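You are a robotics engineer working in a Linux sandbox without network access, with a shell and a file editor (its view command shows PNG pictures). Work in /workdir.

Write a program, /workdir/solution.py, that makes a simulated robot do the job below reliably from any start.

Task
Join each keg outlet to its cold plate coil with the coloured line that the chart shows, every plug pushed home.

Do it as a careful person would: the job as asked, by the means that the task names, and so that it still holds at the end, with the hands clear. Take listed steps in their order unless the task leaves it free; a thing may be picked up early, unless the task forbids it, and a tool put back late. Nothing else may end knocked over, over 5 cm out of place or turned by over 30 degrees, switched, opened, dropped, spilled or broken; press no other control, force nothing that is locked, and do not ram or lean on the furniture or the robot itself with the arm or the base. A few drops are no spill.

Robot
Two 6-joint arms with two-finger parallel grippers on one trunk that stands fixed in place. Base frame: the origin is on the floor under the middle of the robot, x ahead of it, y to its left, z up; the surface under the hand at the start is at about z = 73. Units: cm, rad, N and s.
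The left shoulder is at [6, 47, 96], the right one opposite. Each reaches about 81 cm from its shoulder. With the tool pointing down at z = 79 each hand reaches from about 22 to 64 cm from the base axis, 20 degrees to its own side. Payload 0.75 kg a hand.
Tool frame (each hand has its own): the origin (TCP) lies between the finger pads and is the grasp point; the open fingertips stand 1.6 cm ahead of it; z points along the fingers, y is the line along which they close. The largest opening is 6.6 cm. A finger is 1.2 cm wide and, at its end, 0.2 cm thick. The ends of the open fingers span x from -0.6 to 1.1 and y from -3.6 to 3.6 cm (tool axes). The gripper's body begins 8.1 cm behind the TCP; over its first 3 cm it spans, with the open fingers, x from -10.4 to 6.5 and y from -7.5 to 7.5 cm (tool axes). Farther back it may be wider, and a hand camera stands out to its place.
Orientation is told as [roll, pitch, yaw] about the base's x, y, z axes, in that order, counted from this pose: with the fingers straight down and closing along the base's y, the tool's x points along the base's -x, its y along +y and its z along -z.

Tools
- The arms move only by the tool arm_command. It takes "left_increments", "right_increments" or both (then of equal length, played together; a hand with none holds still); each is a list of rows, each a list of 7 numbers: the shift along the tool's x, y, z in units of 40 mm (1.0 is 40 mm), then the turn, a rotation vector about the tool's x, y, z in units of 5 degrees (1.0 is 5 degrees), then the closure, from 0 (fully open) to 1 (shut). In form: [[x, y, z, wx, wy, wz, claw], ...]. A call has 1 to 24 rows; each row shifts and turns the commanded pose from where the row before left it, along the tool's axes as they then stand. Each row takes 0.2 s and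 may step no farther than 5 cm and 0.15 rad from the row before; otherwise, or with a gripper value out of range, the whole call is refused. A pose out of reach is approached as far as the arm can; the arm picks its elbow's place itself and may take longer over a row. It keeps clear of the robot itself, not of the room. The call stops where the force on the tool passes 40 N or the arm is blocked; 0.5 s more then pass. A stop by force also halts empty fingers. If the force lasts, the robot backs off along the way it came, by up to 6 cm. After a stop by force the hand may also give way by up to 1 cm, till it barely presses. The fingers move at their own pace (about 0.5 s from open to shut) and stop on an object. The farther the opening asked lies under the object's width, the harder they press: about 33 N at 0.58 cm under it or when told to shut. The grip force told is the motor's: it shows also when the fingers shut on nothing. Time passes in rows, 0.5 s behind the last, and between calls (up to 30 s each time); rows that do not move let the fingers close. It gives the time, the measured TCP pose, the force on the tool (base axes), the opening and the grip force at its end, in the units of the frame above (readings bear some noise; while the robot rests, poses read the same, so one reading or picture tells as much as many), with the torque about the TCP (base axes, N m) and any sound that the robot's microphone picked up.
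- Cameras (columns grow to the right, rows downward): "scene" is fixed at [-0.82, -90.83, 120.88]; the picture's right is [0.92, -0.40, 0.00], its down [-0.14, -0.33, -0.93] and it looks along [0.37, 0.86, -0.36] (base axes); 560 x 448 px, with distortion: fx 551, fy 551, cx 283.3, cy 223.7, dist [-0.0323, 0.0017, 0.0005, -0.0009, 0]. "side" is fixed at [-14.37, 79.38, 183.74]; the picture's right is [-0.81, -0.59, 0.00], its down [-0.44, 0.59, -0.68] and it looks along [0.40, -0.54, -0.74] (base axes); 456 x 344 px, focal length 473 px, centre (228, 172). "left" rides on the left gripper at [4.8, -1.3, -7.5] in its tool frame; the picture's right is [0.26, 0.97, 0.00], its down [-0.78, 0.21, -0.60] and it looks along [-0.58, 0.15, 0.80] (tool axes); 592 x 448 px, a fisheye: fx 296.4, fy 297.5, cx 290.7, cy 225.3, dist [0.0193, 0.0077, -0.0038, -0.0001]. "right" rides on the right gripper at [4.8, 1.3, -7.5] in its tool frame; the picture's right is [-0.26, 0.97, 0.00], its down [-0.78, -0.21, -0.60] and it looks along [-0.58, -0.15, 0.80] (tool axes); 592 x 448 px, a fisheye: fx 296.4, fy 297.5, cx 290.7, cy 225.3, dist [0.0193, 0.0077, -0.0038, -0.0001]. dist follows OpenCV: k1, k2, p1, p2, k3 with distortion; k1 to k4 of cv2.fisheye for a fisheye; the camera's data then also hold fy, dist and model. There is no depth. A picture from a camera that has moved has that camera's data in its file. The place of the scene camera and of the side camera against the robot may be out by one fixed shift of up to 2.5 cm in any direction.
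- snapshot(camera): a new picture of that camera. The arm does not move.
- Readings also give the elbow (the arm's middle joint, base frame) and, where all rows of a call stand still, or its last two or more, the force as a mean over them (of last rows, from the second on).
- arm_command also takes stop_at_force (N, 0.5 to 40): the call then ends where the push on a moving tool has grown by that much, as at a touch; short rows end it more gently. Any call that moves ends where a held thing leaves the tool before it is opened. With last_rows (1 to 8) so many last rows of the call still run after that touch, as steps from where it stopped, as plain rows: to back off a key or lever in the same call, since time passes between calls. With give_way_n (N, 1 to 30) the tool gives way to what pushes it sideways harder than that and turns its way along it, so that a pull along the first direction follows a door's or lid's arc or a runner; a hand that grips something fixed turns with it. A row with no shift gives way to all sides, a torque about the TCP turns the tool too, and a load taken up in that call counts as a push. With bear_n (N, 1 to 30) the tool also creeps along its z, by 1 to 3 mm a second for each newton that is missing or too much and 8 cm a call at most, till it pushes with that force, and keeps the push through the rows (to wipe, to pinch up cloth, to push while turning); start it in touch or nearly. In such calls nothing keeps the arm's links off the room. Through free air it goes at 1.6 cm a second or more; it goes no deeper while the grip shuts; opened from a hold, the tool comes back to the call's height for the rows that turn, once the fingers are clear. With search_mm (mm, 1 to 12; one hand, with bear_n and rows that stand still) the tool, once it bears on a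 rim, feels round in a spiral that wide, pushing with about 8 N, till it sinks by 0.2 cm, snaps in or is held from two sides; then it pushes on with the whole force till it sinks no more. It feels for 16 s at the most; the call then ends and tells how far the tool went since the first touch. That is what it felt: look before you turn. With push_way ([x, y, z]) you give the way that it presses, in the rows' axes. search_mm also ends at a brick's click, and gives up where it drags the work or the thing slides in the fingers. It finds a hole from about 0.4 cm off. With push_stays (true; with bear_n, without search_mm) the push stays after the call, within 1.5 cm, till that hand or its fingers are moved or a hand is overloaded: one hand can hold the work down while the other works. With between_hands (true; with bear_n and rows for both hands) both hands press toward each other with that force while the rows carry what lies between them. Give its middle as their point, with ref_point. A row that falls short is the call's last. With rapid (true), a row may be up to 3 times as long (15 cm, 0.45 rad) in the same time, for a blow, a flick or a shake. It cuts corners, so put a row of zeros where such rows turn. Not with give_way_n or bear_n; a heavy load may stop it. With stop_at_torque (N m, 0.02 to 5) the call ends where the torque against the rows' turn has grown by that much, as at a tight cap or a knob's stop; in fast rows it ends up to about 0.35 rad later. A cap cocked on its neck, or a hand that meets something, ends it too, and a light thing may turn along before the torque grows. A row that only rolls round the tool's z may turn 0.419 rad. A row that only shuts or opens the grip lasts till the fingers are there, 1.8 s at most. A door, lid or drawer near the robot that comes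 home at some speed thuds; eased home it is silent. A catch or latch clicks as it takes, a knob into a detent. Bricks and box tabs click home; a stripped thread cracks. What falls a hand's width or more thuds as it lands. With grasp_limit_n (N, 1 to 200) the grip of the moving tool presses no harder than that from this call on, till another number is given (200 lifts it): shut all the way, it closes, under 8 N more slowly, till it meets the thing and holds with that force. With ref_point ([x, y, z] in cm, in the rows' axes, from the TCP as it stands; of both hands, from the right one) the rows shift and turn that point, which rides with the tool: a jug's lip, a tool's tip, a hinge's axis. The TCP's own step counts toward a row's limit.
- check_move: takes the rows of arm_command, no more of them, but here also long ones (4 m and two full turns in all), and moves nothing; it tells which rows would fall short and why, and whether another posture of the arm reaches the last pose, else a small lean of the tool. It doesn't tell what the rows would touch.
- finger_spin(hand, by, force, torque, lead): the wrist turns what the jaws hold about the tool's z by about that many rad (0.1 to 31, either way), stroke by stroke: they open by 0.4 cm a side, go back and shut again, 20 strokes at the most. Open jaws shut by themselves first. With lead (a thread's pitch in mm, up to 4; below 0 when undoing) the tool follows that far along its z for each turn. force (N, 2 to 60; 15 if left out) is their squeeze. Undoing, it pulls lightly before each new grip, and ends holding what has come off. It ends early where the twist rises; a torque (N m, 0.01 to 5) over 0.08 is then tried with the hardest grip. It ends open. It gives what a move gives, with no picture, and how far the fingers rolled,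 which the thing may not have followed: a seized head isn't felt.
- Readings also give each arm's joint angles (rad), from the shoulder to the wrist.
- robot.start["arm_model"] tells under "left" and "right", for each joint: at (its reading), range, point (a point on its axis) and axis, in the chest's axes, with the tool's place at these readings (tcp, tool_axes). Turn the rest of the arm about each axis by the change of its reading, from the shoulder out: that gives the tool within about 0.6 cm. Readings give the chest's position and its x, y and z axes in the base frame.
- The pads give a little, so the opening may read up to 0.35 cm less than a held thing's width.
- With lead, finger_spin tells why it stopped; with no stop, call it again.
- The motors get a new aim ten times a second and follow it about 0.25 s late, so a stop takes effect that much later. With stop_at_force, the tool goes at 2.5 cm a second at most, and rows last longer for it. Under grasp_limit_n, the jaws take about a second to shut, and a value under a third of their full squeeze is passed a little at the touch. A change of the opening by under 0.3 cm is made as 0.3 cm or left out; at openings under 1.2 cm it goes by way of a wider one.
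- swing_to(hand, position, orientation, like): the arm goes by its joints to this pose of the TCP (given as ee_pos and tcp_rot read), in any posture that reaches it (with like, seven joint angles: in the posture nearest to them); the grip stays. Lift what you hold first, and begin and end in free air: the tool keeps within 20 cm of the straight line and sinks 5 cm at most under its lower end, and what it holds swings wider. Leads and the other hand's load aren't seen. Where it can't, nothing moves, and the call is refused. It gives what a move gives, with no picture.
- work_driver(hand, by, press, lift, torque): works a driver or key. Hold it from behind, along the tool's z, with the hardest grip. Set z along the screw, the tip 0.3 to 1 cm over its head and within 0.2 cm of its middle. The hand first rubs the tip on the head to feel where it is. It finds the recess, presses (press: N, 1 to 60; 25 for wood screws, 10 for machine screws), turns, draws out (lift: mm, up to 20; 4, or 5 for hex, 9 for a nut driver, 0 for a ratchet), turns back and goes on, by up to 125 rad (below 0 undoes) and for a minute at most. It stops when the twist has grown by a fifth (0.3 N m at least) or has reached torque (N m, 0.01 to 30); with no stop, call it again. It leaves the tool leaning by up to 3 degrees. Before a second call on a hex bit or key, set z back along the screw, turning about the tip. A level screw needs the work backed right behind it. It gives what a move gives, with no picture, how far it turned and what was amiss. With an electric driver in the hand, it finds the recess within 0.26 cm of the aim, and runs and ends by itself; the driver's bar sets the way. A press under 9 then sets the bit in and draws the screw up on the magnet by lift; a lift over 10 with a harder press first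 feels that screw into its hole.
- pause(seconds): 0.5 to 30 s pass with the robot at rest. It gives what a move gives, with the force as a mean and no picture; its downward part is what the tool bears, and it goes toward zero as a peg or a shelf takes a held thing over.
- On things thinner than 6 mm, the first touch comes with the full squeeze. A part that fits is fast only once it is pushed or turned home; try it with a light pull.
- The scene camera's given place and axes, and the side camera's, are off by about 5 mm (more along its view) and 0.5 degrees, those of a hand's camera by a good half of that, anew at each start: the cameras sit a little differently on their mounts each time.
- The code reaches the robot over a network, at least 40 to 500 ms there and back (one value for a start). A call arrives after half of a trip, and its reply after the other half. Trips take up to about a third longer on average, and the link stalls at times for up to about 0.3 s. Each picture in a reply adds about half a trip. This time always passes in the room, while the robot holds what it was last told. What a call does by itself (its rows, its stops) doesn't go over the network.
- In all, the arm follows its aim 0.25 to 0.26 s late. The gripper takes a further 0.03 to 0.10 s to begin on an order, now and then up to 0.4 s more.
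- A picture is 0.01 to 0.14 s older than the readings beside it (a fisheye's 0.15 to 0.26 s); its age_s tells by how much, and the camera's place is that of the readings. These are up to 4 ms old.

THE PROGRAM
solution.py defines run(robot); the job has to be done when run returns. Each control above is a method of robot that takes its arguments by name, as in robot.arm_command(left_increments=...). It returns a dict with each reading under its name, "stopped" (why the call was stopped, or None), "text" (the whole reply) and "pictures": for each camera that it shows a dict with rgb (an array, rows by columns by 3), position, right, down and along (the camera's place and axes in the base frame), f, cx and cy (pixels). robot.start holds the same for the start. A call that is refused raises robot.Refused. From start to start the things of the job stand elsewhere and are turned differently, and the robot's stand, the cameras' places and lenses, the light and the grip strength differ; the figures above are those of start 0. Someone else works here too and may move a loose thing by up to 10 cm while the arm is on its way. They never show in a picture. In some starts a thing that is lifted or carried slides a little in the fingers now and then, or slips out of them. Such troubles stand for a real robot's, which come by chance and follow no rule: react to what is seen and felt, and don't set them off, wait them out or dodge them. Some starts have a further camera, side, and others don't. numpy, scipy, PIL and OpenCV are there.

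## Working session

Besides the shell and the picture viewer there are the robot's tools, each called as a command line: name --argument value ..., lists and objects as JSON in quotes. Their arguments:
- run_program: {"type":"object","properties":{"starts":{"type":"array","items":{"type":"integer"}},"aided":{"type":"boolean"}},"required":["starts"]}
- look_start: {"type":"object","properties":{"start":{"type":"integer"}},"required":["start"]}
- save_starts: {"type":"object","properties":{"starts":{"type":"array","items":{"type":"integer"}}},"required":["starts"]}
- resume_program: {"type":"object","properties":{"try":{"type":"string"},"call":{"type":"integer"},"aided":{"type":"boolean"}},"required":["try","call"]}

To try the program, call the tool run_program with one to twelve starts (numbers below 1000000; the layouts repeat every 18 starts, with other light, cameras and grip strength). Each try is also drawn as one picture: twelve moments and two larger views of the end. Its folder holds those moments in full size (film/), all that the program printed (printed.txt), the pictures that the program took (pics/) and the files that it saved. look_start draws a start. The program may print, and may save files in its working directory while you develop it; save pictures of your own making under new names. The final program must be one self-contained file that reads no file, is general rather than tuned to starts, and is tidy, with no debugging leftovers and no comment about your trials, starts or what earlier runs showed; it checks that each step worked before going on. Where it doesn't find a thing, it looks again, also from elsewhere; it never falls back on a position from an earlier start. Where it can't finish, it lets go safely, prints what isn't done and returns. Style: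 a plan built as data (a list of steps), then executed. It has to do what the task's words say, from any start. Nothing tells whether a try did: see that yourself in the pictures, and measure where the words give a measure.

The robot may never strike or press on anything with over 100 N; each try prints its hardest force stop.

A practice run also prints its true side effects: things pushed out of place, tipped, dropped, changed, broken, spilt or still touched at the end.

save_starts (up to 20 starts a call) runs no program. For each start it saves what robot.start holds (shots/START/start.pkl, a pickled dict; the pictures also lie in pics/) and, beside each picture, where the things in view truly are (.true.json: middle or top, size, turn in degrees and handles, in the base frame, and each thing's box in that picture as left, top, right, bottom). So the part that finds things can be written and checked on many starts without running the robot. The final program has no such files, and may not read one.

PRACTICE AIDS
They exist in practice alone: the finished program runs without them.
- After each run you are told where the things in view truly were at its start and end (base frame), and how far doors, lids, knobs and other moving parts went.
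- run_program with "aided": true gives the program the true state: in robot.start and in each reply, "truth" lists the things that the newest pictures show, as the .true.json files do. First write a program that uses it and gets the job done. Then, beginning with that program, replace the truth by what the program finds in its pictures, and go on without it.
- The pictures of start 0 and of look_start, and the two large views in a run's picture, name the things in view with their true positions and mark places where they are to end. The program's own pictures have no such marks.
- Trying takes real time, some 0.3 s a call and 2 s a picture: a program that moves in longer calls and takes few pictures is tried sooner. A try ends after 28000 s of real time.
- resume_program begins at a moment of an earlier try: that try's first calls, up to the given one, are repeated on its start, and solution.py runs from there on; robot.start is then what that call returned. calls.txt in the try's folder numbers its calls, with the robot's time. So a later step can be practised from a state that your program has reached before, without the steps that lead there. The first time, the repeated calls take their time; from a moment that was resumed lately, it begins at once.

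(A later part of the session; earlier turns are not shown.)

```bash
cd /workdir; cat src/e_job.py
```

```text
# ---------------------------------------------------------------- the job

TRAVEL_HEIGHT = 13.0  # of the tool above the table
TRIES_PER_PLUG = 12
MISHAPS_AT_MOST = 12
HOME_WITHIN = 0.13
PUSHES = [(10, 0), (14, 0), (17, 0), (19, 0), (18, 3), (22, 0), (20, 5)]  # ahead, and round about

# Places to look from: the tool's x, its y and its height above the table, then yaw and pitch.
# They are written for the left hand and mirrored for the right one.
ASIDE = (30, 33, 33, 0, -12)
TABLE_VIEWS = [(28, 6, 27, -20, -2), (35, 24, 27, 30, -16)]
MORE_TABLE_VIEWS = [(38, 21, 30, 90, 0), (40, 8, 24, 0, -5), (42, 8, 22, 60, -10), (42, 36, 26, 60, -10),
                    (29, 22, 24, 90, 0), (40, 28, 24, -80, 0)]
OTHER_BOX_VIEW = (38, 6, 27, -35, -40)
BOX_VIEWS = [(36, 14, 24, 0, -35), (33, 20, 22, 0, -42), (33, 8, 26, 0, -40), (39, 24, 22, 0, -42)]
CHART_VIEWS = [(38, 22, 40, 0, -44), (42, 16, 39, 0, -39), (44, 30, 37, 0, -41), (34, 26, 39, 0, -49),
               (34, 14, 40, 15, -45), (36, 34, 40, -10, -44)]


@dataclass(eq=False)
class Step:
    """Put an end of this line home in this socket."""
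    colour: str
    column: str
    socket: Socket
    placed: bool = False  # its pin is in the socket
    done: bool = False  # and it is home
    misses: list = field(default_factory=list)  # for each failed pick, whether it was by the cord
    tries: int = 0
    surprise: float = 0.0  # how much worse its grasp has looked from close by than from afar

    @property
    def name(self):
        return f"the {self.colour} line's plug for its {self.column}"

    @property
    def mouth(self):
        return self.socket.box.sockets[self.socket.number]


class Job:
    def __init__(self, robot):
        self.setbacks = (Trouble, robot.Refused)
        self.sounds = []
        self.arms = [Arm(robot, hand, self.sounds) for hand in SIDE]
        self.table = TABLE_Z
        self.boxes = []
        self.plan = []
        self.views = []
        self.phantoms = []  # finds that were not there on a closer look
        self.inspected = False

    def heard(self, sound):
        return any(sound in line for line in self.sounds)

    def forget(self, sound):
        self.sounds[:] = [line for line in self.sounds if sound not in line]

    # ---- looking round

    def outlook(self, arm, place):
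        x, y, height, yaw, pitch = place
        return Pose(np.array([x, y * arm.side, self.table + height]), attitude(yaw * arm.side, pitch))

    def travel(self, arm, goal, **options):
        """Go to a pose by a way that stays above the boxes and the lines."""
        here, height = arm.pose, self.table + TRAVEL_HEIGHT
        way = [shifted(end, (height - end.p[2]) * UP) for end in (here, goal) if end.p[2] < height - 1]
        if not arm.move(*[pose for pose in way if arm.posture(pose) is not None], goal, rest=2, **options):
            raise Trouble(f"the {arm.hand} arm was held up on its way")

    def look_from(self, arm, pose):
        arm.opening = FULL_OPENING
        self.travel(arm, pose)
        return arm.look()

    def park(self, arm):
        self.travel(arm, self.outlook(arm, ASIDE))

    def overview(self, arms):
        return [self.look_from(arm, self.outlook(arm, place)) for arm in arms for place in TABLE_VIEWS]

    def facing(self, arm, box):
        """A close place from which a hand's camera sees all of a box's sockets and labels."""
        return Pose(box.middle - 10.5 * box.inward + 11.5 * UP, attitude(box.yaw, -40, -8 * arm.side))

    def find_box(self, arm):
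        """Find the row of sockets on an arm's side; gives the box and the view that shows it."""
        for place in BOX_VIEWS:
            view = self.look_from(arm, self.outlook(arm, place))
            rows = find_rows(view, Box(np.array([place[0] + 17.0, place[1] * arm.side, self.table + 4]), 0.0, 5.0))
            rows = [row for row in rows if row[2, 1] * arm.side > 0]
            if rows:
                row = max(rows, key=lambda row: row[2, 1] * arm.side)
                return Box(row.mean(0), 0.0, length(row[0] - row[-1]) / 4), view
        raise Trouble(f"no row of sockets was found on the {arm.hand}")

    def survey(self):
        """Find the boxes and calibrate the arms on them and on the plugs; gives views of the boxes' faces."""
        for arm in self.arms:
            self.park(arm)
        for _ in range(3):
            self.boxes, self.views, upright = [], [], []
            for arm in self.arms:
                arm.offsets, arm.mount_error = np.zeros(6), np.zeros(6)
                box, view = self.find_box(arm)
                self.boxes.append(box)
                upright += [view, self.look_from(arm, self.facing(arm, box)), self.look_from(arm, self.outlook(arm, OTHER_BOX_VIEW))]
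                self.views += self.overview([arm]) + [self.look_from(arm, self.outlook(arm, MORE_TABLE_VIEWS[0]))]
            plugs = plug_sightings(self.views + upright, TABLE_Z, self.boxes)
            calibrate(self.arms, self.boxes, row_sightings(upright, self.boxes), plugs)
            rings = ring_sightings(self.views + upright, self.boxes)
            self.table, miss = calibrate(self.arms, self.boxes, rings, plugs)
            if miss < 0.7 and len(rings) >= 20:
                return upright
        raise Trouble("the pictures of the boxes do not agree")

    def read_wiring(self, label_views):
        entries = {}
        for place, (arm, box) in product(CHART_VIEWS, zip(self.arms, self.boxes)):
            entries.update(read_chart(self.look_from(arm, self.outlook(arm, place)), box, self.table))
            self.park(arm)
            sockets = len(entries) == len(COLOURS) * len(COLUMNS) and wiring(entries, label_views, self.boxes)
            if sockets:
                return sockets
        raise Trouble("the chart could not be read")

    def make_plan(self):
        """Two steps for each line. The lines nearest the boxes come first, as the others will cover them."""
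        sockets = self.read_wiring(self.survey())
        plugs = self.loose_plugs(self.views)

        def distance(colour):
            own = [min(box.distance(p.centre * [1, 0, 1] + box.middle * LEFT) for box in self.boxes)
                   for p in plugs if p.colour == colour]
            return np.mean(own) + min(own) if own else 30.0

        self.plan = [Step(colour, column, sockets[colour, column])
                     for colour, column in product(sorted(COLOURS, key=distance), COLUMNS)]

    def loose_plugs(self, views):
        """The plugs that lie on the table, each from its best view."""
        left = {colour: 2 - sum(s.placed for s in self.plan if s.colour == colour) for colour in COLOURS}
        seen = [p for view in views for p in find_plugs(view, self.table, self.boxes, [c for c in left if left[c]])]
        plugs = []
        for plug in sorted(seen, key=lambda p: length(p.centre - p.view.eye) / 100 - p.score):
            known = any(same(plug, p, 5) for p in plugs) or any(same(plug, p, 3) for p in self.phantoms)
            if left[plug.colour] and not known and not self.is_seated(plug):
                left[plug.colour] -= 1
                plugs.append(plug)
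        return plugs

    def is_seated(self, plug):
        """Whether a find is only a plug in its socket, seen against the table."""
        sight = unit(plug.centre - plug.view.eye)
        return any(length(np.cross(s.mouth - back * s.socket.box.inward - plug.view.eye, sight)) < 1.8
                   for s in self.plan if s.placed and s.colour == plug.colour for back in (1.5, 4.0))

    def other_end(self, step):
        return next(s for s in self.plan if s.colour == step.colour and s is not step)

    def plug_for(self, step, plugs):
        """The loose end that is meant for a step's socket, or None."""
        other = self.other_end(step)
        own = sorted((p for p in plugs if p.colour == step.colour), key=lambda p: (other.mouth - step.mouth) @ p.centre)
        if len(own) == 1 and not other.placed and length(own[0].centre - other.mouth) < length(own[0].centre - step.mouth):
            return None
        return own[0] if own else None

    # ---- choosing a grasp

    def plugging_roll(self, arm, step):
        """The least roll toward its own side with which an arm can push a plug home there, or None."""
        box = step.socket.box
        for roll in -arm.side * np.arange(0, 36, 5):
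            if arm.reaches(holding(step.mouth - box.inward, attitude(box.yaw, LEAN, roll)), elbow=0.95):
                return roll
        return None

    def plugger(self, step):
        own = self.arms[self.boxes.index(step.socket.box)]
        return min(self.arms, key=lambda arm: (self.plugging_roll(arm, step) is None, arm is not own))

    def clearance(self, pose, approach, opening):
        """How near the hand comes to a box or a seated plug on its way down to a pose."""
        points = np.concatenate([pose.p + lift * approach + hand_points(opening) @ pose.R.T for lift in (0, 2.5, 5)])
        gaps = [box.distance(points).min() for box in self.boxes]
        for step in (s for s in self.plan if s.placed):
            seated = step.mouth - np.arange(0, 5.1, 0.7)[:, None] * step.socket.box.inward
            gaps.append(length(points[:, None] - seated).min() - PLUG_RADIUS)
        return min(gaps)

    def holds_on(self, step, plug, views):
        """Where a plug could be got at: by its body, by the cord behind it or, unseen, by the cord's far end."""
        if plug is not None:
            yield Hold(0.0, plug.at(GRIP_AT), plug.axis, PLUG_RADIUS, plug)
            for point, axis in cord_spots(plug.view, step.colour, self.table, self.boxes):
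                tail = length(point - plug.centre)
                if 3.8 < tail < 26 and (point - plug.centre) @ plug.axis < -2:
                    yield Hold(3 + 0.25 * tail, point, axis * np.sign(axis @ plug.axis), CORD_RADIUS, plug)
            return
        root = self.other_end(step).mouth
        for view in views:
            for point, axis in cord_spots(view, step.colour, self.table, self.boxes):
                axis, tail = axis * np.sign(axis @ (point - root)), max(LINE_LENGTH - 1.1 * length(point - root), 5.0)
                guess = Plug(step.colour, point + min(tail, 30.0) * axis, axis, 0.0, view)
                yield Hold(10 + 0.25 * tail, point, axis, CORD_RADIUS, guess)

    def best_grasp(self, step, plug, views, arms):
        """The least awkward way to take hold of a step's plug, or None."""
        pluggers = [arm for arm in arms if self.plugging_roll(arm, step) is not None]
        options = []
        for hold in self.holds_on(step, plug, views):
            on_cord = hold.radius == CORD_RADIUS
            room = elbow_room(hold, self.table)
            opening = 2 * (hold.radius + np.clip(room - 0.7, 0.4, 1.4 if on_cord else 0.7))
            crowded = np.interp(room, (0.0, 0.5, 0.9, 1.4), (12, 8, 1.2, 0)) + 2.5 * step.misses.count(on_cord)
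            for arm, flip, pitch, roll in product(arms, (0, 180), (LEAN, LEAN + 5, 0), (0, -10, 10, -20, 20, -28, 28)):
                if on_cord and (abs(roll) > 10 or pitch == LEAN + 5):
                    continue
                direct = not on_cord and arm in pluggers and not flip and pitch < 0 and abs(roll) <= 10
                yaw = (bearing(hold.axis) + flip + 180) % 360 - 180
                pose = grasp_pose(hold.point, attitude(yaw, pitch, roll), opening, max(self.table, hold.point[2] - 1.3))
                awkward = (3 * (not direct) + abs(roll) / 14 + flip / 360 + abs(pitch - LEAN * direct) / 30
                           + max(0.0, -hold.point[1] * arm.side) / 20 + 2.5 * max(0.0, BODY_MARGIN - wrist_of(pose)[0]))
                approach = attitude(yaw, 0, roll) @ -UP
                options.append(Grasp(hold.cost + crowded + awkward, arm, pose, approach, opening, hold.plug, on_cord, direct))
        return next(filter(self.is_feasible, sorted(options, key=lambda grasp: grasp.cost)[:800]), None)

    def is_feasible(self, grasp):
        arm, pose = grasp.arm, grasp.pose
        return (self.clearance(pose, grasp.approach, grasp.opening) > 0.45 and arm.reaches(pose)
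                and arm.reaches(shifted(pose, HOVER * grasp.approach)) and arm.clears_body(pose))

    def look_for(self, step):
        """The loose plugs, from new pictures; more are taken while a step's own plug doesn't show."""
        self.views = self.overview(self.arms)
        plugs = self.loose_plugs(self.views)
        for place, arm in product(MORE_TABLE_VIEWS, self.arms):
            if self.plug_for(step, plugs) is None and arm.reaches(self.outlook(arm, place)):
                self.views.append(self.look_from(arm, self.outlook(arm, place)))
                self.park(arm)
                plugs = self.loose_plugs(self.views)
        return plugs

    def choose(self, steps):
        """The step to work on now and its grasp: the plan's order, unless a plug is hard to get at."""
        plugs = self.look_for(steps[0])
        colours = list(dict.fromkeys(step.colour for step in steps))
        best = (np.inf, steps[0], None)
        for step in steps:
            other = self.other_end(step)
            plug, other_plug = self.plug_for(step, plugs), self.plug_for(other, plugs)
            delay = step.surprise + 10 * colours.index(step.colour)
            if other_plug is not None and not other.placed:
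                delay += 0.3 * max(0.0, length(other_plug.centre - step.mouth) - 44)
            if delay < best[0] and (plug is not None or step is steps[0]):
                grasp = self.best_grasp(step, plug, self.views, self.arms)
                if grasp and grasp.cost + delay < best[0]:
                    best = (grasp.cost + delay, step, grasp)
        return best[1:]

    # ---- picking up and laying down

    def near_find(self, view, plug):
        """A plug in a close picture, on the table or held up by other lines; or None."""
        finds = []
        for lift in (0, 2, 4, 6):
            finds += [p for p in find_plugs(view, self.table + lift, self.boxes, [plug.colour])
                      if same(p, plug, 14) and not self.is_seated(p)]
            if any(p.score > 0.75 for p in finds):
                break
        return max(finds, key=lambda p: p.score, default=None) or find_again(view, plug, self.table)

    def hover(self, grasp, height=HOVER):
        grasp.arm.opening = 4.5
        self.travel(grasp.arm, shifted(grasp.pose, height * grasp.approach))

    def look_closely(self, grasp):
        """A picture from above a grasp, and its plug as that shows it; None for a plug never yet seen."""
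        for height in (HOVER, 2 * HOVER):
            self.hover(grasp, height)
            view = grasp.arm.look()
            plug = self.near_find(view, grasp.plug)
            if plug or grasp.on_cord:
                return view, plug or (replace(grasp.plug, view=view) if grasp.plug.score else None)
        self.phantoms.append(grasp.plug)
        raise Trouble("the plug is not where it was seen")
< truncated lines 290-301 >
...  if look and (plug is None or same(plug, former.plug, 1.5)):
                self.hover(grasp)
                return grasp
        raise Trouble("the plug does not stay in one place")

    def touch_down(self, arm, pose, approach):
        """Lower the fingertips till they meet the table; gives how far above the pose they stopped."""
        for height in (2.6, 1.8, 1.0):
            arm.move(shifted(pose, height * approach), stride=1.0, stop_at_force=20)
        for _ in range(2):
            arm.move(shifted(pose, -0.5 * approach), stride=0.3, stop_at_force=5)
            height = (arm.pose.p - pose.p) @ approach
            if height < 0.35:
                break
        return height

    def holds(self, arm, on_cord=False):
        return 0.1 < arm.width < 0.9 if on_cord else 1.2 < arm.width < 1.75

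    def sight(self, arm, held):
        """A new picture, and how the plug now sits in the fingers; held plugs are given in the tool's frame."""
        view = arm.look()
        tool = view.tool
        plug, agreement = find_held(view, Plug(held.colour, tool.p + tool.R @ held.centre, tool.R @ held.axis))
        if not self.holds(arm) or agreement < 0.35:
            raise Trouble("the plug is not seen in the fingers")
        return view, Plug(held.colour, (plug.centre - tool.p) @ tool.R, plug.axis @ tool.R)

    def pick(self, grasp):
        """Take hold and lift; after a direct grasp, gives the held plug."""
        arm, plug = grasp.arm, grasp.plug
        arm.opening = grasp.opening
        if self.touch_down(arm, grasp.pose, grasp.approach) > 0.8:
            raise Trouble("something lies under the fingers")
        arm.grip(0.0)
        if not self.holds(arm, grasp.on_cord):
            raise Trouble(f"the fingers closed to {arm.width:.1f} cm")
        tool = arm.pose
        arm.move(shifted(grasp.pose, 4 * grasp.approach), stride=1.5, rest=2)
        if not self.holds(arm, grasp.on_cord):
            raise Trouble("it slipped from the fingers")
        if grasp.direct:
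            centre, axis = (plug.centre - tool.p) @ tool.R, plug.axis @ tool.R
            return self.sight(arm, Plug(plug.colour, centre * [1, 0, 1], unit(axis * [1, 0, 1])))[1]
        return None

    def resting_place(self, step, grasp):
        """The pose at which a grasp should let go, for the plug to lie free and well inside the table."""
        arm, pose, plug, other = grasp.arm, grasp.pose, grasp.plug, self.other_end(step)
        room = free_space(self.views, self.table, self.boxes, step.colour)
        side = np.sign(step.mouth[1] - other.mouth[1])
        tether = 0.76 * (LINE_LENGTH - length(pose.p - plug.centre)) if other.placed else np.inf
        options = []
        for x, y, yaw in product(np.arange(28, 47, 2.0), np.arange(-44, 45, 2.0), side * np.array([90, 60, 30, 0])):
            spot = np.array([x, y, self.table + PLUG_RADIUS])
            swing = (yaw - bearing(plug.axis) + 180) % 360 - 180
            R = turn(np.radians(swing) * UP)
            goal = Pose(spot + R @ (pose.p - plug.centre), R @ pose.R)
            if length(goal.p - other.mouth) < tether:
                free = room((spot + np.arange(-4, 3.1, 1)[:, None] * level(yaw))[None]).min()
                cost = (2 * max(0.0, 4 - free) + abs(length(spot - plug.centre) - 9) / 6 + abs(swing) / 50
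                        + max(0.0, 14 - y * side) / 4 + max(0.0, 34 - x) / 3)
                options.append((cost, goal, holding(spot, attitude(yaw, LEAN))))
        takers = [a for a in self.arms if self.plugging_roll(a, step) is not None]
        for _, goal, regrasp in sorted(options, key=lambda option: option[0]):
            goal = grasp_pose(goal.p, goal.R, 1.5, self.table)
            if (min(wrist_of(goal)[0], wrist_of(regrasp)[0] - 2) > BODY_MARGIN
                    and self.clearance(goal, UP, 3.0) > 1.5 and self.clearance(regrasp, UP, 3.0) > 2.5 and arm.reaches(goal)
                    and any(a.reaches(regrasp, elbow=0.7) for a in takers) and arm.clears_body(goal)):
                return goal
        raise Trouble("there is no free place for the plug")

    def lay_down(self, step, grasp):
        """Carry what a grasp has taken to a free place and let it go there."""
        arm, goal = grasp.arm, self.resting_place(step, grasp)
        above = shifted(goal, max(6.0, 0.6 * length(grasp.pose.p - grasp.plug.centre)) * UP)
        if length(arm.pose.p - grasp.pose.p) < 6:
            arm.move(shifted(grasp.pose, 6 * grasp.approach), above, stride=2.0)
        else:
            self.travel(arm, above)
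        arm.move(shifted(goal, 3 * UP), stride=1.5)
        arm.move(shifted(goal, 0.3 * UP), stride=0.5, stop_at_force=8)
        self.let_go(arm)
        self.phantoms.clear()

    def let_go(self, arm):
        """Open the fingers a little and draw them back the way they point."""
        arm.grip(max(arm.width, 1.6) + 1.2)
        here = arm.pose
        back = unit(UP - here.R[:, 2])
        arm.move(shifted(here, 2.5 * back), stride=1.0)
        arm.move(shifted(here, HOVER * back), rest=2)

    # ---- plugging in

    def lined_up(self, step, held, roll, mouth, gap):
        """The pose that puts the held plug on a socket's axis, its tip this far from the mouth."""
        box = step.socket.box
        R = attitude(box.yaw, lean_for(held), roll)
        return Pose(mouth - gap * box.inward - R @ held.at(PLUG_TIP), R)

    def line_up(self, step, arm, held, roll):
        """Carry the plug to its socket and bring its tip to the mouth; gives the plug and the mouth."""
        mouth = step.mouth
        self.travel(arm, shifted(self.lined_up(step, held, roll, mouth, 5.5), 0.5 * UP))
        for gap in (3.6, 1.9):
            arm.move(self.lined_up(step, held, roll, mouth, gap), stride=1.0, rest=2)
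            view, held = self.sight(arm, held)
            ring = find_mouth(view, step.socket.box, step.mouth)
            mouth = mouth if ring is None else ring
            if not is_level(held):
                return held, None
        for gap in (1.0, 0.4):
            arm.move(self.lined_up(step, held, roll, mouth, gap), stride=0.5, rest=2)
        return held, mouth

    def tip(self, arm, held):
        tool = arm.pose
        return tool.p + tool.R @ held.at(PLUG_TIP)

    def depth(self, step, arm, held, mouth):
        return (self.tip(arm, held) - mouth) @ step.socket.box.inward

    def enter(self, step, arm, held, mouth, roll):
        """Creep forward till the plug bears on something."""
        idle = arm.force
        for _ in range(12):
            arm.move(self.lined_up(step, held, roll, mouth, -self.depth(step, arm, held, mouth) - 0.3), stride=0.3, rest=2)
            if (idle - arm.force) @ step.socket.box.inward > 6 or self.heard("snap"):
                break

    def push_home(self, step, arm, held, idle, feel):
        """Push till the plug snaps home, with no load to the side, which would jam the pin.

        With feel, the hand first feels round for the way in, bearing with that force."""
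        box = step.socket.box
        if feel and not self.heard("snap"):
            self.ease(arm, held)
            arm.play([arm.reading], rest=24, bear_n=feel, search_mm=5, push_way=[float(v) for v in box.inward @ arm.pose.R])
            arm.play([arm.reading], rest=3)
        for push, wiggle in PUSHES:
            lacking = push * box.inward - (idle - arm.force)
            circle = [wiggle * (np.cos(a) * box.across + np.sin(a) * UP) for a in np.linspace(0, 2 * np.pi, 9) if wiggle]
            forces = [0.9 * lacking, *np.diff([0 * UP, *circle, 0 * UP], axis=0)]
            if self.heard("snap") or not arm.press(forces, self.tip(arm, held)):
                break
        if self.heard("snap") and not arm.stopped:
            arm.press([0.7 * (15 * box.inward - (idle - arm.force))], self.tip(arm, held))
        self.ease(arm, held)
        return self.heard("snap")

    def ease(self, arm, held):
        """Take the load off the arm, so that it does not jump when the fingers open."""
        for _ in range(4):
            if length(arm.force) < 3:
                break
            arm.press([0.9 * arm.force], self.tip(arm, held))

    def plug_in(self, step, arm, held):
        """Bring the pin into its socket and push; False if the plug needs another grip to get in."""
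        roll = self.plugging_roll(arm, step)
        for _ in range(3):
            held, mouth = self.line_up(step, arm, held, roll)
            if mouth is None:
                break
            self.forget("snap")
            idle = arm.force
            self.enter(step, arm, held, mouth, roll)
            on_rim = self.depth(step, arm, held, mouth) < 0.5
            step.done = self.push_home(step, arm, held, idle, feel=10 * on_rim)
            step.placed = step.done or self.depth(step, arm, held, mouth) > 0.85
            if step.placed:
                return True
            arm.play([arm.reading], rest=2)
            for gap in (0.0, 1.0, 3.0):
                arm.move(self.lined_up(step, held, roll, mouth, gap), stride=0.5)
        return False

    # ---- checking

    def seat_pose(self, step, arm, gap):
        """The pose that holds a plug which stands this far short of home."""
        box = step.socket.box
        point = step.mouth - (PLUG_PARTS[1, 2] - GRIP_AT + gap) * box.inward
        return holding(point, attitude(box.yaw, LEAN, self.plugging_roll(arm, step)))

    def check_seat(self, step, arm):
        """How far a plug stands short of home: infinite if the socket is empty, None if it can't be seen."""
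        box, arm.opening, empty = step.socket.box, 5.0, 0
        for back, aside in ((0, 0), (3, 1.5), (1.5, -1.5)):
            self.travel(arm, shifted(self.seat_pose(step, arm, back), HOVER * UP + aside * box.across))
            view = arm.look()
            gap = find_seated(view, step.colour, box, step.mouth)
            if gap is not None:
                return gap
            empty += find_mouth(view, box, step.mouth) is not None
        return np.inf if empty > 1 else None

    def reseat(self, step, arm, gap, feel):
        """Grip a plug where it stands in its socket and push it on; True if it snaps home."""
        pose, inward = self.seat_pose(step, arm, gap), step.socket.box.inward
        arm.opening = 2.9
        self.travel(arm, shifted(pose, -4 * pose.R[:, 2]))
        for height in (2.0, 0.8, -0.3):
            arm.move(shifted(pose, -height * pose.R[:, 2]), stride=0.5, rest=2, stop_at_force=8)
        arm.grip(0.0)
        self.forget("snap")
        if self.holds(arm):
            tool, centre = arm.pose, step.mouth - (PLUG_PARTS[1, 2] + gap) * inward
            self.push_home(step, arm, Plug(step.colour, (centre - tool.p) @ tool.R, inward @ tool.R), 0 * UP, feel)
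        self.let_go(arm)
        return self.heard("snap")

    def inspect(self, step, arm):
        """Look at a step's socket. Push its plug on if it is not home; take the step up again if it is out."""
        for feel in (0, 13, 0, 17, None):
            gap = self.check_seat(step, arm)
            if gap is not None:
                step.placed = gap < np.inf
                step.done = gap < HOME_WITHIN and (step.done or feel != 0)
            if step.done or not step.placed or feel is None:
                return
            step.done = self.reseat(step, arm, 0.5 if gap is None else gap, feel)

    def inspect_all(self):
        self.forget("pop")
        for arm in self.arms:
            self.park(arm)
        for arm in self.arms:
            for step in sorted((s for s in self.plan if s.tries and self.plugger(s) is arm), key=lambda s: s.mouth[1]):
                self.inspect(step, arm)
            self.park(arm)
        self.inspected = True

    # ---- running the plan

    def recover(self, arm):
        """After a trouble: put down what the hand holds, and lift the hand clear."""
        if arm.opening == 0 and arm.width > 0.2:
            here = arm.pose
            low = grasp_pose(here.p, here.R, 3.0, self.table)
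            for back in np.arange(0, 14, 2.0):
                goal = Pose(np.r_[here.p[:2], low.p[2] + 0.4] - back * AHEAD, here.R)
                if self.clearance(goal, UP, 3.0) > 5 or here.p[2] < goal.p[2] + 1:
                    break
            if arm.posture(goal) is not None:
                arm.move(Pose(np.r_[goal.p[:2], here.p[2]], goal.R), stride=1.5)
                arm.move(goal, stride=0.5, stop_at_force=8)
        if arm.opening == 0 or arm.pose.p[2] < self.table + HOVER:
            self.let_go(arm)

    def clear_hands(self):
        """Let go of everything and park the arms."""
        for arm, action in product(self.arms, (self.recover, self.park)):
            try:
                action(arm)
            except self.setbacks as trouble:
                print(f"The {arm.hand} hand may not be clear: {trouble}.")

    def work(self, step, grasp):
        """One go at a step: its plug ends in the socket or in a place where it is easier to take."""
        arm = grasp.arm
        self.park(next(other for other in self.arms if other is not arm))
        grasp = self.aim_grasp(step, grasp)
        step.misses.append(grasp.on_cord)
        held = self.pick(grasp)
        step.misses.pop()
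        if grasp.direct and is_firm(held) and self.plug_in(step, arm, held):
            self.let_go(arm)
            self.inspect(step, arm)
        else:
            self.lay_down(step, grasp)
        self.travel(arm, self.outlook(arm, TABLE_VIEWS[-1]))

    def open_steps(self):
        return [step for step in self.plan if not step.placed and step.tries < TRIES_PER_PLUG]

    def execute(self):
        """Work through the plan. All plugs are looked at again at the end, and when one is heard to pop."""
        mishaps = 0
        while (self.open_steps() or not self.inspected) and mishaps < MISHAPS_AT_MOST:
            step = None
            try:
                if self.heard("pop") or not self.open_steps():
                    self.inspect_all()
                    continue
                step, grasp = self.choose(self.open_steps())
                step.tries += 1
                self.inspected = False
                if grasp is None:
                    self.plan.sort(key=lambda s: s.colour == step.colour)
                    raise Trouble("no way to take its plug was found")
                self.work(step, grasp)
            except self.setbacks as trouble:
                print(f"Trouble with {step.name if step else 'looking round'}: {trouble}.")
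                mishaps += step is None
                self.clear_hands()


def run(robot):
    job = Job(robot)
    try:
        job.make_plan()
        job.execute()
    except job.setbacks as trouble:
        print(f"The work stops here: {trouble}.")
    job.clear_hands()
    undone = [step.name for step in job.plan if not step.done] if job.plan else ["all of the lines"]
    print("Not done: " + "; ".join(undone) + "." if undone else "All ten plugs are home.")
```

```bash
cd /workdir; sed -n 286,304p src/e_job.py; cat src/a_core.py
```

```text
            if plug or grasp.on_cord:
                return view, plug or (replace(grasp.plug, view=view) if grasp.plug.score else None)
        self.phantoms.append(grasp.plug)
        raise Trouble("the plug is not where it was seen")

    def aim_grasp(self, step, grasp):
        """Hover over a grasp and settle it from close by, following the plug if it has been moved."""
        for look in range(4):
            view, plug = self.look_closely(grasp)
            former, grasp = grasp, self.best_grasp(step, plug, [view], [grasp.arm])
            if grasp is None or grasp.cost > former.cost + step.surprise + 6:
                step.surprise += 6
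                raise Trouble("there is no room for the fingers")
            if length(grasp.pose.p - former.pose.p) < 2.5 and length(turn_vector(grasp.pose.R @ former.pose.R.T)) < 0.4:
                return grasp
            if look and (plug is None or same(plug, former.plug, 1.5)):
                self.hover(grasp)
                return grasp
        raise Trouble("the plug does not stay in one place")
"""Join each keg outlet to its cold plate coil with the line that the chart shows.

The hand cameras find the sockets, read the chart and calibrate the arms. The chart
becomes a list of steps, one for each plug. A step takes the plug from the table, lines
it up with its socket by sight and pushes it straight in until it snaps home.
Units are cm, N and rad; attitudes are written in degrees.
"""
from collections import namedtuple
from dataclasses import dataclass, field, replace
from functools import cached_property
from itertools import product

import cv2
import numpy as np
from scipy.optimize import least_squares, linear_sum_assignment
from scipy.spatial.transform import Rotation

SIDE = {"left": 1, "right": -1}
AHEAD, LEFT, UP = np.eye(3)
TOOL_DOWN = np.diag([-1.0, 1.0, -1.0])
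TABLE_Z = 73.0
FULL_OPENING = 6.6
BODY_MARGIN = 26.0  # a wrist just above the table has to stay about this far ahead of the base
JOINTS = [0, 1, 3, 4, 5, 6]
JOINT_STIFFNESS = 100.0 * np.array([67, 230, 250, 70, 140, 10])  # N cm / rad
# A finger in the tool's frame, from its root to its tip: z, least and greatest x, inner and outer side.
FINGER = np.array([[-8.1, -3.4, 2.8, 0.6, 4.2], [-5.5, -2.7, 2.6, 0.5, 3.4], [-4.5, -2.4, 2.3, 0.45, 3.0],
                   [-3.8, -2.2, 1.8, 0.4, 2.2], [1.6, -0.6, 0.6, 0.0, 0.3]])


class Trouble(Exception):
    """A step did not work; the text says why."""


# ---------------------------------------------------------------- geometry

Pose = namedtuple("Pose", "p R")


def unit(v):
    v = np.asarray(v, float)
    return v / np.maximum(np.linalg.norm(v, axis=-1, keepdims=True), 1e-12)


def length(v):
    return np.linalg.norm(v, axis=-1)


def soften(errors, tolerance):
    """Errors as a least-squares fit should count them, so that stray ones pull little."""
    return np.sign(errors) * tolerance * np.sqrt(np.log1p((errors / tolerance) ** 2))


def turn(vector):
    return cv2.Rodrigues(np.asarray(vector, float))[0]


def turn_vector(matrix):
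    return Rotation.from_matrix(matrix).as_rotvec()


def attitude(yaw, pitch=0.0, roll=0.0):
    """Tool axes: leant forward by pitch, rolled about the heading, then turned to it."""
    yaw, pitch, roll = np.radians([yaw, pitch, roll])
    return turn(yaw * UP) @ turn(roll * AHEAD) @ turn(pitch * LEFT) @ TOOL_DOWN


def bearing(v):
    return float(np.degrees(np.arctan2(v[1], v[0])))


def level(yaw):
    return np.array([np.cos(np.radians(yaw)), np.sin(np.radians(yaw)), 0.0])


def shifted(pose, by):
    return Pose(pose.p + by, pose.R)


def wrist_of(pose):
    return pose.p - 9 * pose.R[:, 2]


def between(a, b, stride=3.0, swing=0.12):
    """Evenly spaced poses from a to b, whose heading never passes through straight back."""
    yaws = np.array([np.arctan2(-x.R[0, 1], x.R[1, 1]) for x in (a, b)])
    first, last = (turn(-yaw * UP) @ x.R for yaw, x in zip(yaws, (a, b)))
    tilt = turn_vector(last @ first.T)
    angle = abs(yaws[1] - yaws[0]) + length(tilt)
    count = int(np.ceil(max(length(b.p - a.p) / stride, angle / swing, 1)))
    return [Pose(a.p + t * (b.p - a.p), turn(np.interp(t, (0, 1), yaws) * UP) @ turn(t * tilt) @ first)
            for t in np.linspace(0, 1, count + 1)]


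# ---------------------------------------------------------------- arms

class Chain:
    """An arm's kinematics, as its motors read them."""

    def __init__(self, model, chest):
        self.rest = np.array(model["at"], float)[JOINTS]
        self.limits = np.array(model["range"], float)[JOINTS]
        self.points = np.array(model["point"], float)[JOINTS] + chest
        self.axes = unit(np.array(model["axis"], float)[JOINTS])
        self.tool = Pose(np.array(model["tcp"], float) + chest,
                         Rotation.from_matrix(np.array(model["tool_axes"], float).T).as_matrix())

    def forward(self, angles):
        """The joints' points and axes, and the tool's pose."""
        R, t, points, axes = np.eye(3), np.zeros(3), [], []
        for point, axis, change in zip(self.points, self.axes, angles - self.rest):
            points.append(R @ point + t)
            axes.append(R @ axis)
            step = turn(axes[-1] * change)
            R, t = step @ R, step @ (t - points[-1]) + points[-1]
        return np.array(points), np.array(axes), Pose(R @ self.tool.p + t, R @ self.tool.R)

    def jacobian(self, angles, at):
        points, axes, _ = self.forward(angles)
        return np.vstack([np.cross(axes, at - points).T, axes.T])

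    def inverse(self, pose):
        """Joint angles for a pose, or None if it is out of reach."""
        angles = self.rest.copy()
        for goal in between(self.tool, pose, 15.0, 0.6)[1:] + [pose] * 6:
            tool = self.forward(angles)[2]
            miss = np.r_[(goal.p - tool.p) / 30, turn_vector(goal.R @ tool.R.T)]
            J = self.jacobian(angles, tool.p) / np.array([30, 30, 30, 1, 1, 1])[:, None]
            angles = angles + np.clip(np.linalg.solve(J.T @ J + 1e-3 * np.eye(6), J.T @ miss), -0.7, 0.7)
        return angles if length(miss) < 0.02 and self.room(angles).min() > 0 else None

    def room(self, angles):
        return np.minimum(angles - self.limits[:, 0], self.limits[:, 1] - angles)


class Arm:
    """One arm. Poses are true ones: the readings, corrected by the calibrated joint offsets."""

    def __init__(self, robot, hand, sounds):
        self.robot, self.hand, self.side, self.sounds = robot, hand, SIDE[hand], sounds
        self.chain = Chain(robot.start["arm_model"][hand], np.array(robot.start["chest position"], float))
        self.offsets = np.zeros(6)
        self.mount_error = np.zeros(6)
        self.mounts = []
        self.opening = FULL_OPENING
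        self.note(robot.start)

    def note(self, reply):
        def value(name):
            return np.array(reply[f"{self.hand}_{name}"], float)

        self.reading = Pose(value("ee_pos"), Rotation.from_euler("xyz", value("tcp_rot")).as_matrix() @ TOOL_DOWN)
        self.angles = value("joint angles")[JOINTS]
        self.width = float(value("grip_width"))
        self.force = value("mean force" if f"{self.hand}_mean force" in reply else "contact_force")
        self.stopped = reply.get("stopped")
        self.listen(reply)

    def listen(self, reply):
        self.sounds += [line for line in (reply.get("text") or "").splitlines() if line.startswith("heard")]

    def error(self, joints):
        """The rigid motion that takes read poses to true ones, for joints placed like these."""
        R, t = np.eye(3), np.zeros(3)
        for point, axis, offset in zip(joints[0][::-1], joints[1][::-1], self.offsets[::-1]):
            step = turn(axis * offset)
            R, t = step @ R, step @ (t - point) + point
        return R, t

    def true(self, reading, joints):
        R, t = self.error(joints)
        return Pose(R @ reading.p + t, R @ reading.R)

    @property
    def pose(self):
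        return self.true(self.reading, self.chain.forward(self.angles))

    def as_read(self, pose, angles):
        R, t = self.error(self.chain.forward(angles))
        return Pose(R.T @ (pose.p - t), R.T @ pose.R)

    def posture(self, pose):
        """The joint readings at which the tool truly has this pose, or None."""
        angles = self.chain.inverse(pose)
        return None if angles is None else self.chain.inverse(self.as_read(pose, angles - self.offsets))

    def reaches(self, pose, elbow=0.35):
        """Whether the pose is reached with the elbow and wrist still bent and no joint near its stop."""
        angles = self.posture(pose)
        return angles is not None and self.chain.room(angles).min() > 0.07 and angles[2] > elbow and angles[4] > 0.2

    def rows(self, path):
        claw = float(np.clip(1 - self.opening / FULL_OPENING, 0, 1))
        return [[*map(float, a.R.T @ (b.p - a.p) / 4), *map(float, np.degrees(turn_vector(a.R.T @ b.R)) / 5), claw]
                for a, b in zip(path, path[1:])]

    def clears_body(self, pose):
        """Ask the robot whether the hand can come down to a pose without meeting the robot's own body."""
        if wrist_of(pose)[0] > BODY_MARGIN + 4:
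            return True
        low = self.as_read(shifted(pose, -0.5 * (UP + AHEAD)), self.posture(pose))
        rows = self.rows(between(self.reading, shifted(low, 12 * UP), 10.0, 0.4) + [low])
        reply = self.robot.check_move(**{f"{self.hand}_increments": rows})
        self.listen(reply)
        return f" {len(rows)} (" not in reply["text"]

    def play(self, path, rest=0, **options):
        """Step along a path of read poses, then rest for some rows; True if nothing stopped it."""
        rows = self.rows(path + path[-1:] * rest)
        for first in range(0, len(rows), 24):
            self.note(self.robot.arm_command(**{f"{self.hand}_increments": rows[first:first + 24]}, **options))
            if self.stopped:
                return False
        return True

    def move(self, *poses, stride=3.0, rest=0, **options):
        """Go through the poses in straight lines, counted from where the tool has really got to."""
        path = [self.reading]
        for pose in poses:
            angles = self.posture(pose)
            if angles is None:
                raise Trouble(f"{np.round(pose.p)} is out of the {self.hand} arm's reach")
            path += between(path[-1], self.as_read(pose, angles), stride)[1:]
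        return self.play(path, rest, **options)

    def grip(self, opening):
        self.opening = opening
        self.play([self.reading], rest=3)

    def press(self, forces, at, travel=0.0):
        """Have the held tool press harder at a point by each of these forces in turn.

        The joints are springs, so the aim has to go aslant for the force to be straight."""
        levers = self.chain.jacobian(self.angles, at)[:3].T
        motion = self.chain.jacobian(self.angles, self.reading.p)
        path = [self.reading]
        for force in forces:
            step = motion @ (levers @ force / JOINT_STIFFNESS)
            path += between(path[-1], Pose(path[-1].p + step[:3] + travel, turn(step[3:]) @ path[-1].R), 0.5, 0.03)[1:]
        return self.play(path, rest=2)

    def look(self):
        reply = self.robot.snapshot(camera=self.hand)
        self.listen(reply)
        return View(self, reply["pictures"][self.hand])


# ---------------------------------------------------------------- pictures

class View:
    """A picture from a hand's fisheye camera, placed by the arm's present calibration."""

    def __init__(self, arm, picture):
        self.arm, self.rgb = arm, np.asarray(picture["rgb"])
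        self.focal = np.array([picture["f"], picture.get("fy", picture["f"])], float)
        self.middle = np.array([picture["cx"], picture["cy"]], float)
        self.warp = np.array(picture["dist"], float)[:4]
        self.reading, self.joints, self.width = arm.reading, arm.chain.forward(arm.angles), arm.width
        axes = Rotation.from_matrix(np.array([picture[k] for k in ("right", "down", "along")], float).T).as_matrix()
        arm.mounts.append(Pose(self.reading.R.T @ (picture["position"] - self.reading.p), self.reading.R.T @ axes))
        self.mount = Pose(np.mean([m.p for m in arm.mounts], 0),
                          Rotation.from_matrix([m.R for m in arm.mounts]).mean().as_matrix())
        self.place()

    def place(self):
        self.tool = self.arm.true(self.reading, self.joints)
        self.eye = self.tool.p + self.tool.R @ (self.mount.p + self.arm.mount_error[:3])
        self.axes = self.tool.R @ turn(self.arm.mount_error[3:]) @ self.mount.R

    def stretch(self, angle):
        return np.polyval(np.r_[self.warp[::-1], 1], angle ** 2)

    def project(self, points):
        seen = (np.asarray(points, float) - self.eye) @ self.axes
        off = np.maximum(np.hypot(seen[..., 0], seen[..., 1]), 1e-9)
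        angle = np.arctan2(off, seen[..., 2])
        return seen[..., :2] * (angle * self.stretch(angle) / off)[..., None] * self.focal + self.middle

    def ray(self, pixels):
        flat = (np.asarray(pixels, float) - self.middle) / self.focal
        angle = far = np.maximum(length(flat), 1e-9)
        for _ in range(6):
            angle = far / self.stretch(angle)
        seen = np.concatenate([flat * (np.sin(angle) / far)[..., None], np.cos(angle)[..., None]], -1)
        return seen @ self.axes.T

    def onto(self, pixels, point, normal):
        """Where the pixels' rays meet a plane."""
        rays = self.ray(pixels)
        return self.eye + rays * ((point - self.eye) @ normal / (rays @ normal))[..., None]

    def sample(self, image, points, outside=None):
        """The image's values where these points appear."""
        return read_pixels(image, self.project(points), outside)

    def shows(self, points, margin=0.15):
        """Whether the points lie in the picture with no finger before them."""
        pixels = self.project(points)
        size = np.array(self.rgb.shape[1::-1])
        free = ((pixels > 2) & (pixels < size - 3)).all(-1) & (length(pixels - self.middle) < 1.07 * self.focal[0])
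        eye, ends = (self.eye - self.tool.p) @ self.tool.R, (points - self.tool.p) @ self.tool.R
        for z in np.arange(FINGER[-1, 0], -7.0, -0.35):
            share = (z - eye[2]) / np.maximum(ends[..., 2] - eye[2], 1e-6)
            x, y = (eye[k] + share * (ends[..., k] - eye[k]) for k in (0, 1))
            front, back, inner, outer = finger_section(z) + margin * np.array([-1, 1, -1, 1])
            out = np.abs(y) - self.width / 2
            free &= ~((share < 1) & (x > front) & (x < back) & (out > inner) & (out < outer))
        return free

    @cached_property
    def table_colour(self):
        spots = grid(np.arange(24, 50, 0.5), np.arange(-50, 50, 0.5), TABLE_Z)
        seen = self.shows(spots, 0.5)
        return np.median(self.sample(self.rgb, spots)[seen] if seen.any() else self.rgb.reshape(-1, 3), 0)

    @cached_property
    def masks(self):
        """Where each line's colour and the plugs' grey show, judged against the table's colour."""
        red, green, blue = np.moveaxis(np.log((blur(self.rgb, 0.7) + 8) / (self.table_colour + 8)), -1, 0)
        warm, cool, light = red - green, blue - green, (red + green + blue) / 3
        neutral = (cool < 0.55) & (warm > -0.45)
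        pale_yellow = (cool + 1.25 * warm < -0.3) & (red > 0.05)
        masks = {"green": (warm < -0.5) & (cool < 0.25),
                 "blue": (cool > 0.55) & (warm < -0.33),
                 "yellow": ((cool < -0.27) | pale_yellow) & (warm < 0.04) & (warm > -0.45) & (green > -0.35),
                 "orange": (warm - cool > 0.42) & (warm >= 0.04) & (red > -0.3),
                 "black": neutral & (light < -0.35) & (cool > 0.04) & (warm < 0.02),
                 "grey": neutral & (light >= -0.35) & (cool > 0.13) & (warm < -0.08)}
        for name in ("yellow", "orange"):  # close the gaps that highlights leave
            masks[name] = cv2.morphologyEx(masks[name].astype(np.uint8), cv2.MORPH_CLOSE, np.ones((5, 5)))
        return {name: blur(mask, 0.7) for name, mask in masks.items()}

    @cached_property
    def contrast(self):
        """Two colour differences and the brightness, in which outlines are sought."""
        soft = blur(self.rgb, 0.7)
        return np.dstack([soft[..., 0] - soft[..., 1], soft[..., 2] - soft[..., 1], 0.6 * soft.mean(2)])

    @cached_property
    def brightness(self):
        return np.log(self.rgb.astype(np.float32).mean(2) + 12)


def finger_section(z):
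    return np.array([np.interp(z, FINGER[:, 0], column) for column in FINGER.T[1:]])


def grid(xs, ys, z):
    x, y = np.meshgrid(xs, ys, indexing="ij")
    return np.stack([x, y, np.full(x.shape, z)], -1)


def read_pixels(image, pixels, outside=None):
    shape = pixels.shape[:-1]
    maps = np.clip(pixels, -9e3, 9e3).astype(np.float32).reshape(-1, shape[-1], 2)
    border = cv2.BORDER_REPLICATE if outside is None else cv2.BORDER_CONSTANT
    values = cv2.remap(image, maps[..., 0], maps[..., 1], cv2.INTER_LINEAR, borderMode=border, borderValue=outside or 0)
    return values.reshape(shape + image.shape[2:])


def blur(image, sigma):
    return cv2.GaussianBlur(image.astype(np.float32), (0, 0), sigma)


def peaks(score, spacing, least):
    """Rows and columns of the local maxima, best first."""
    found = np.argwhere((score == cv2.dilate(score, np.ones((spacing, spacing)))) & (score > least))
    return found[np.argsort(-score[tuple(found.T)])]
```

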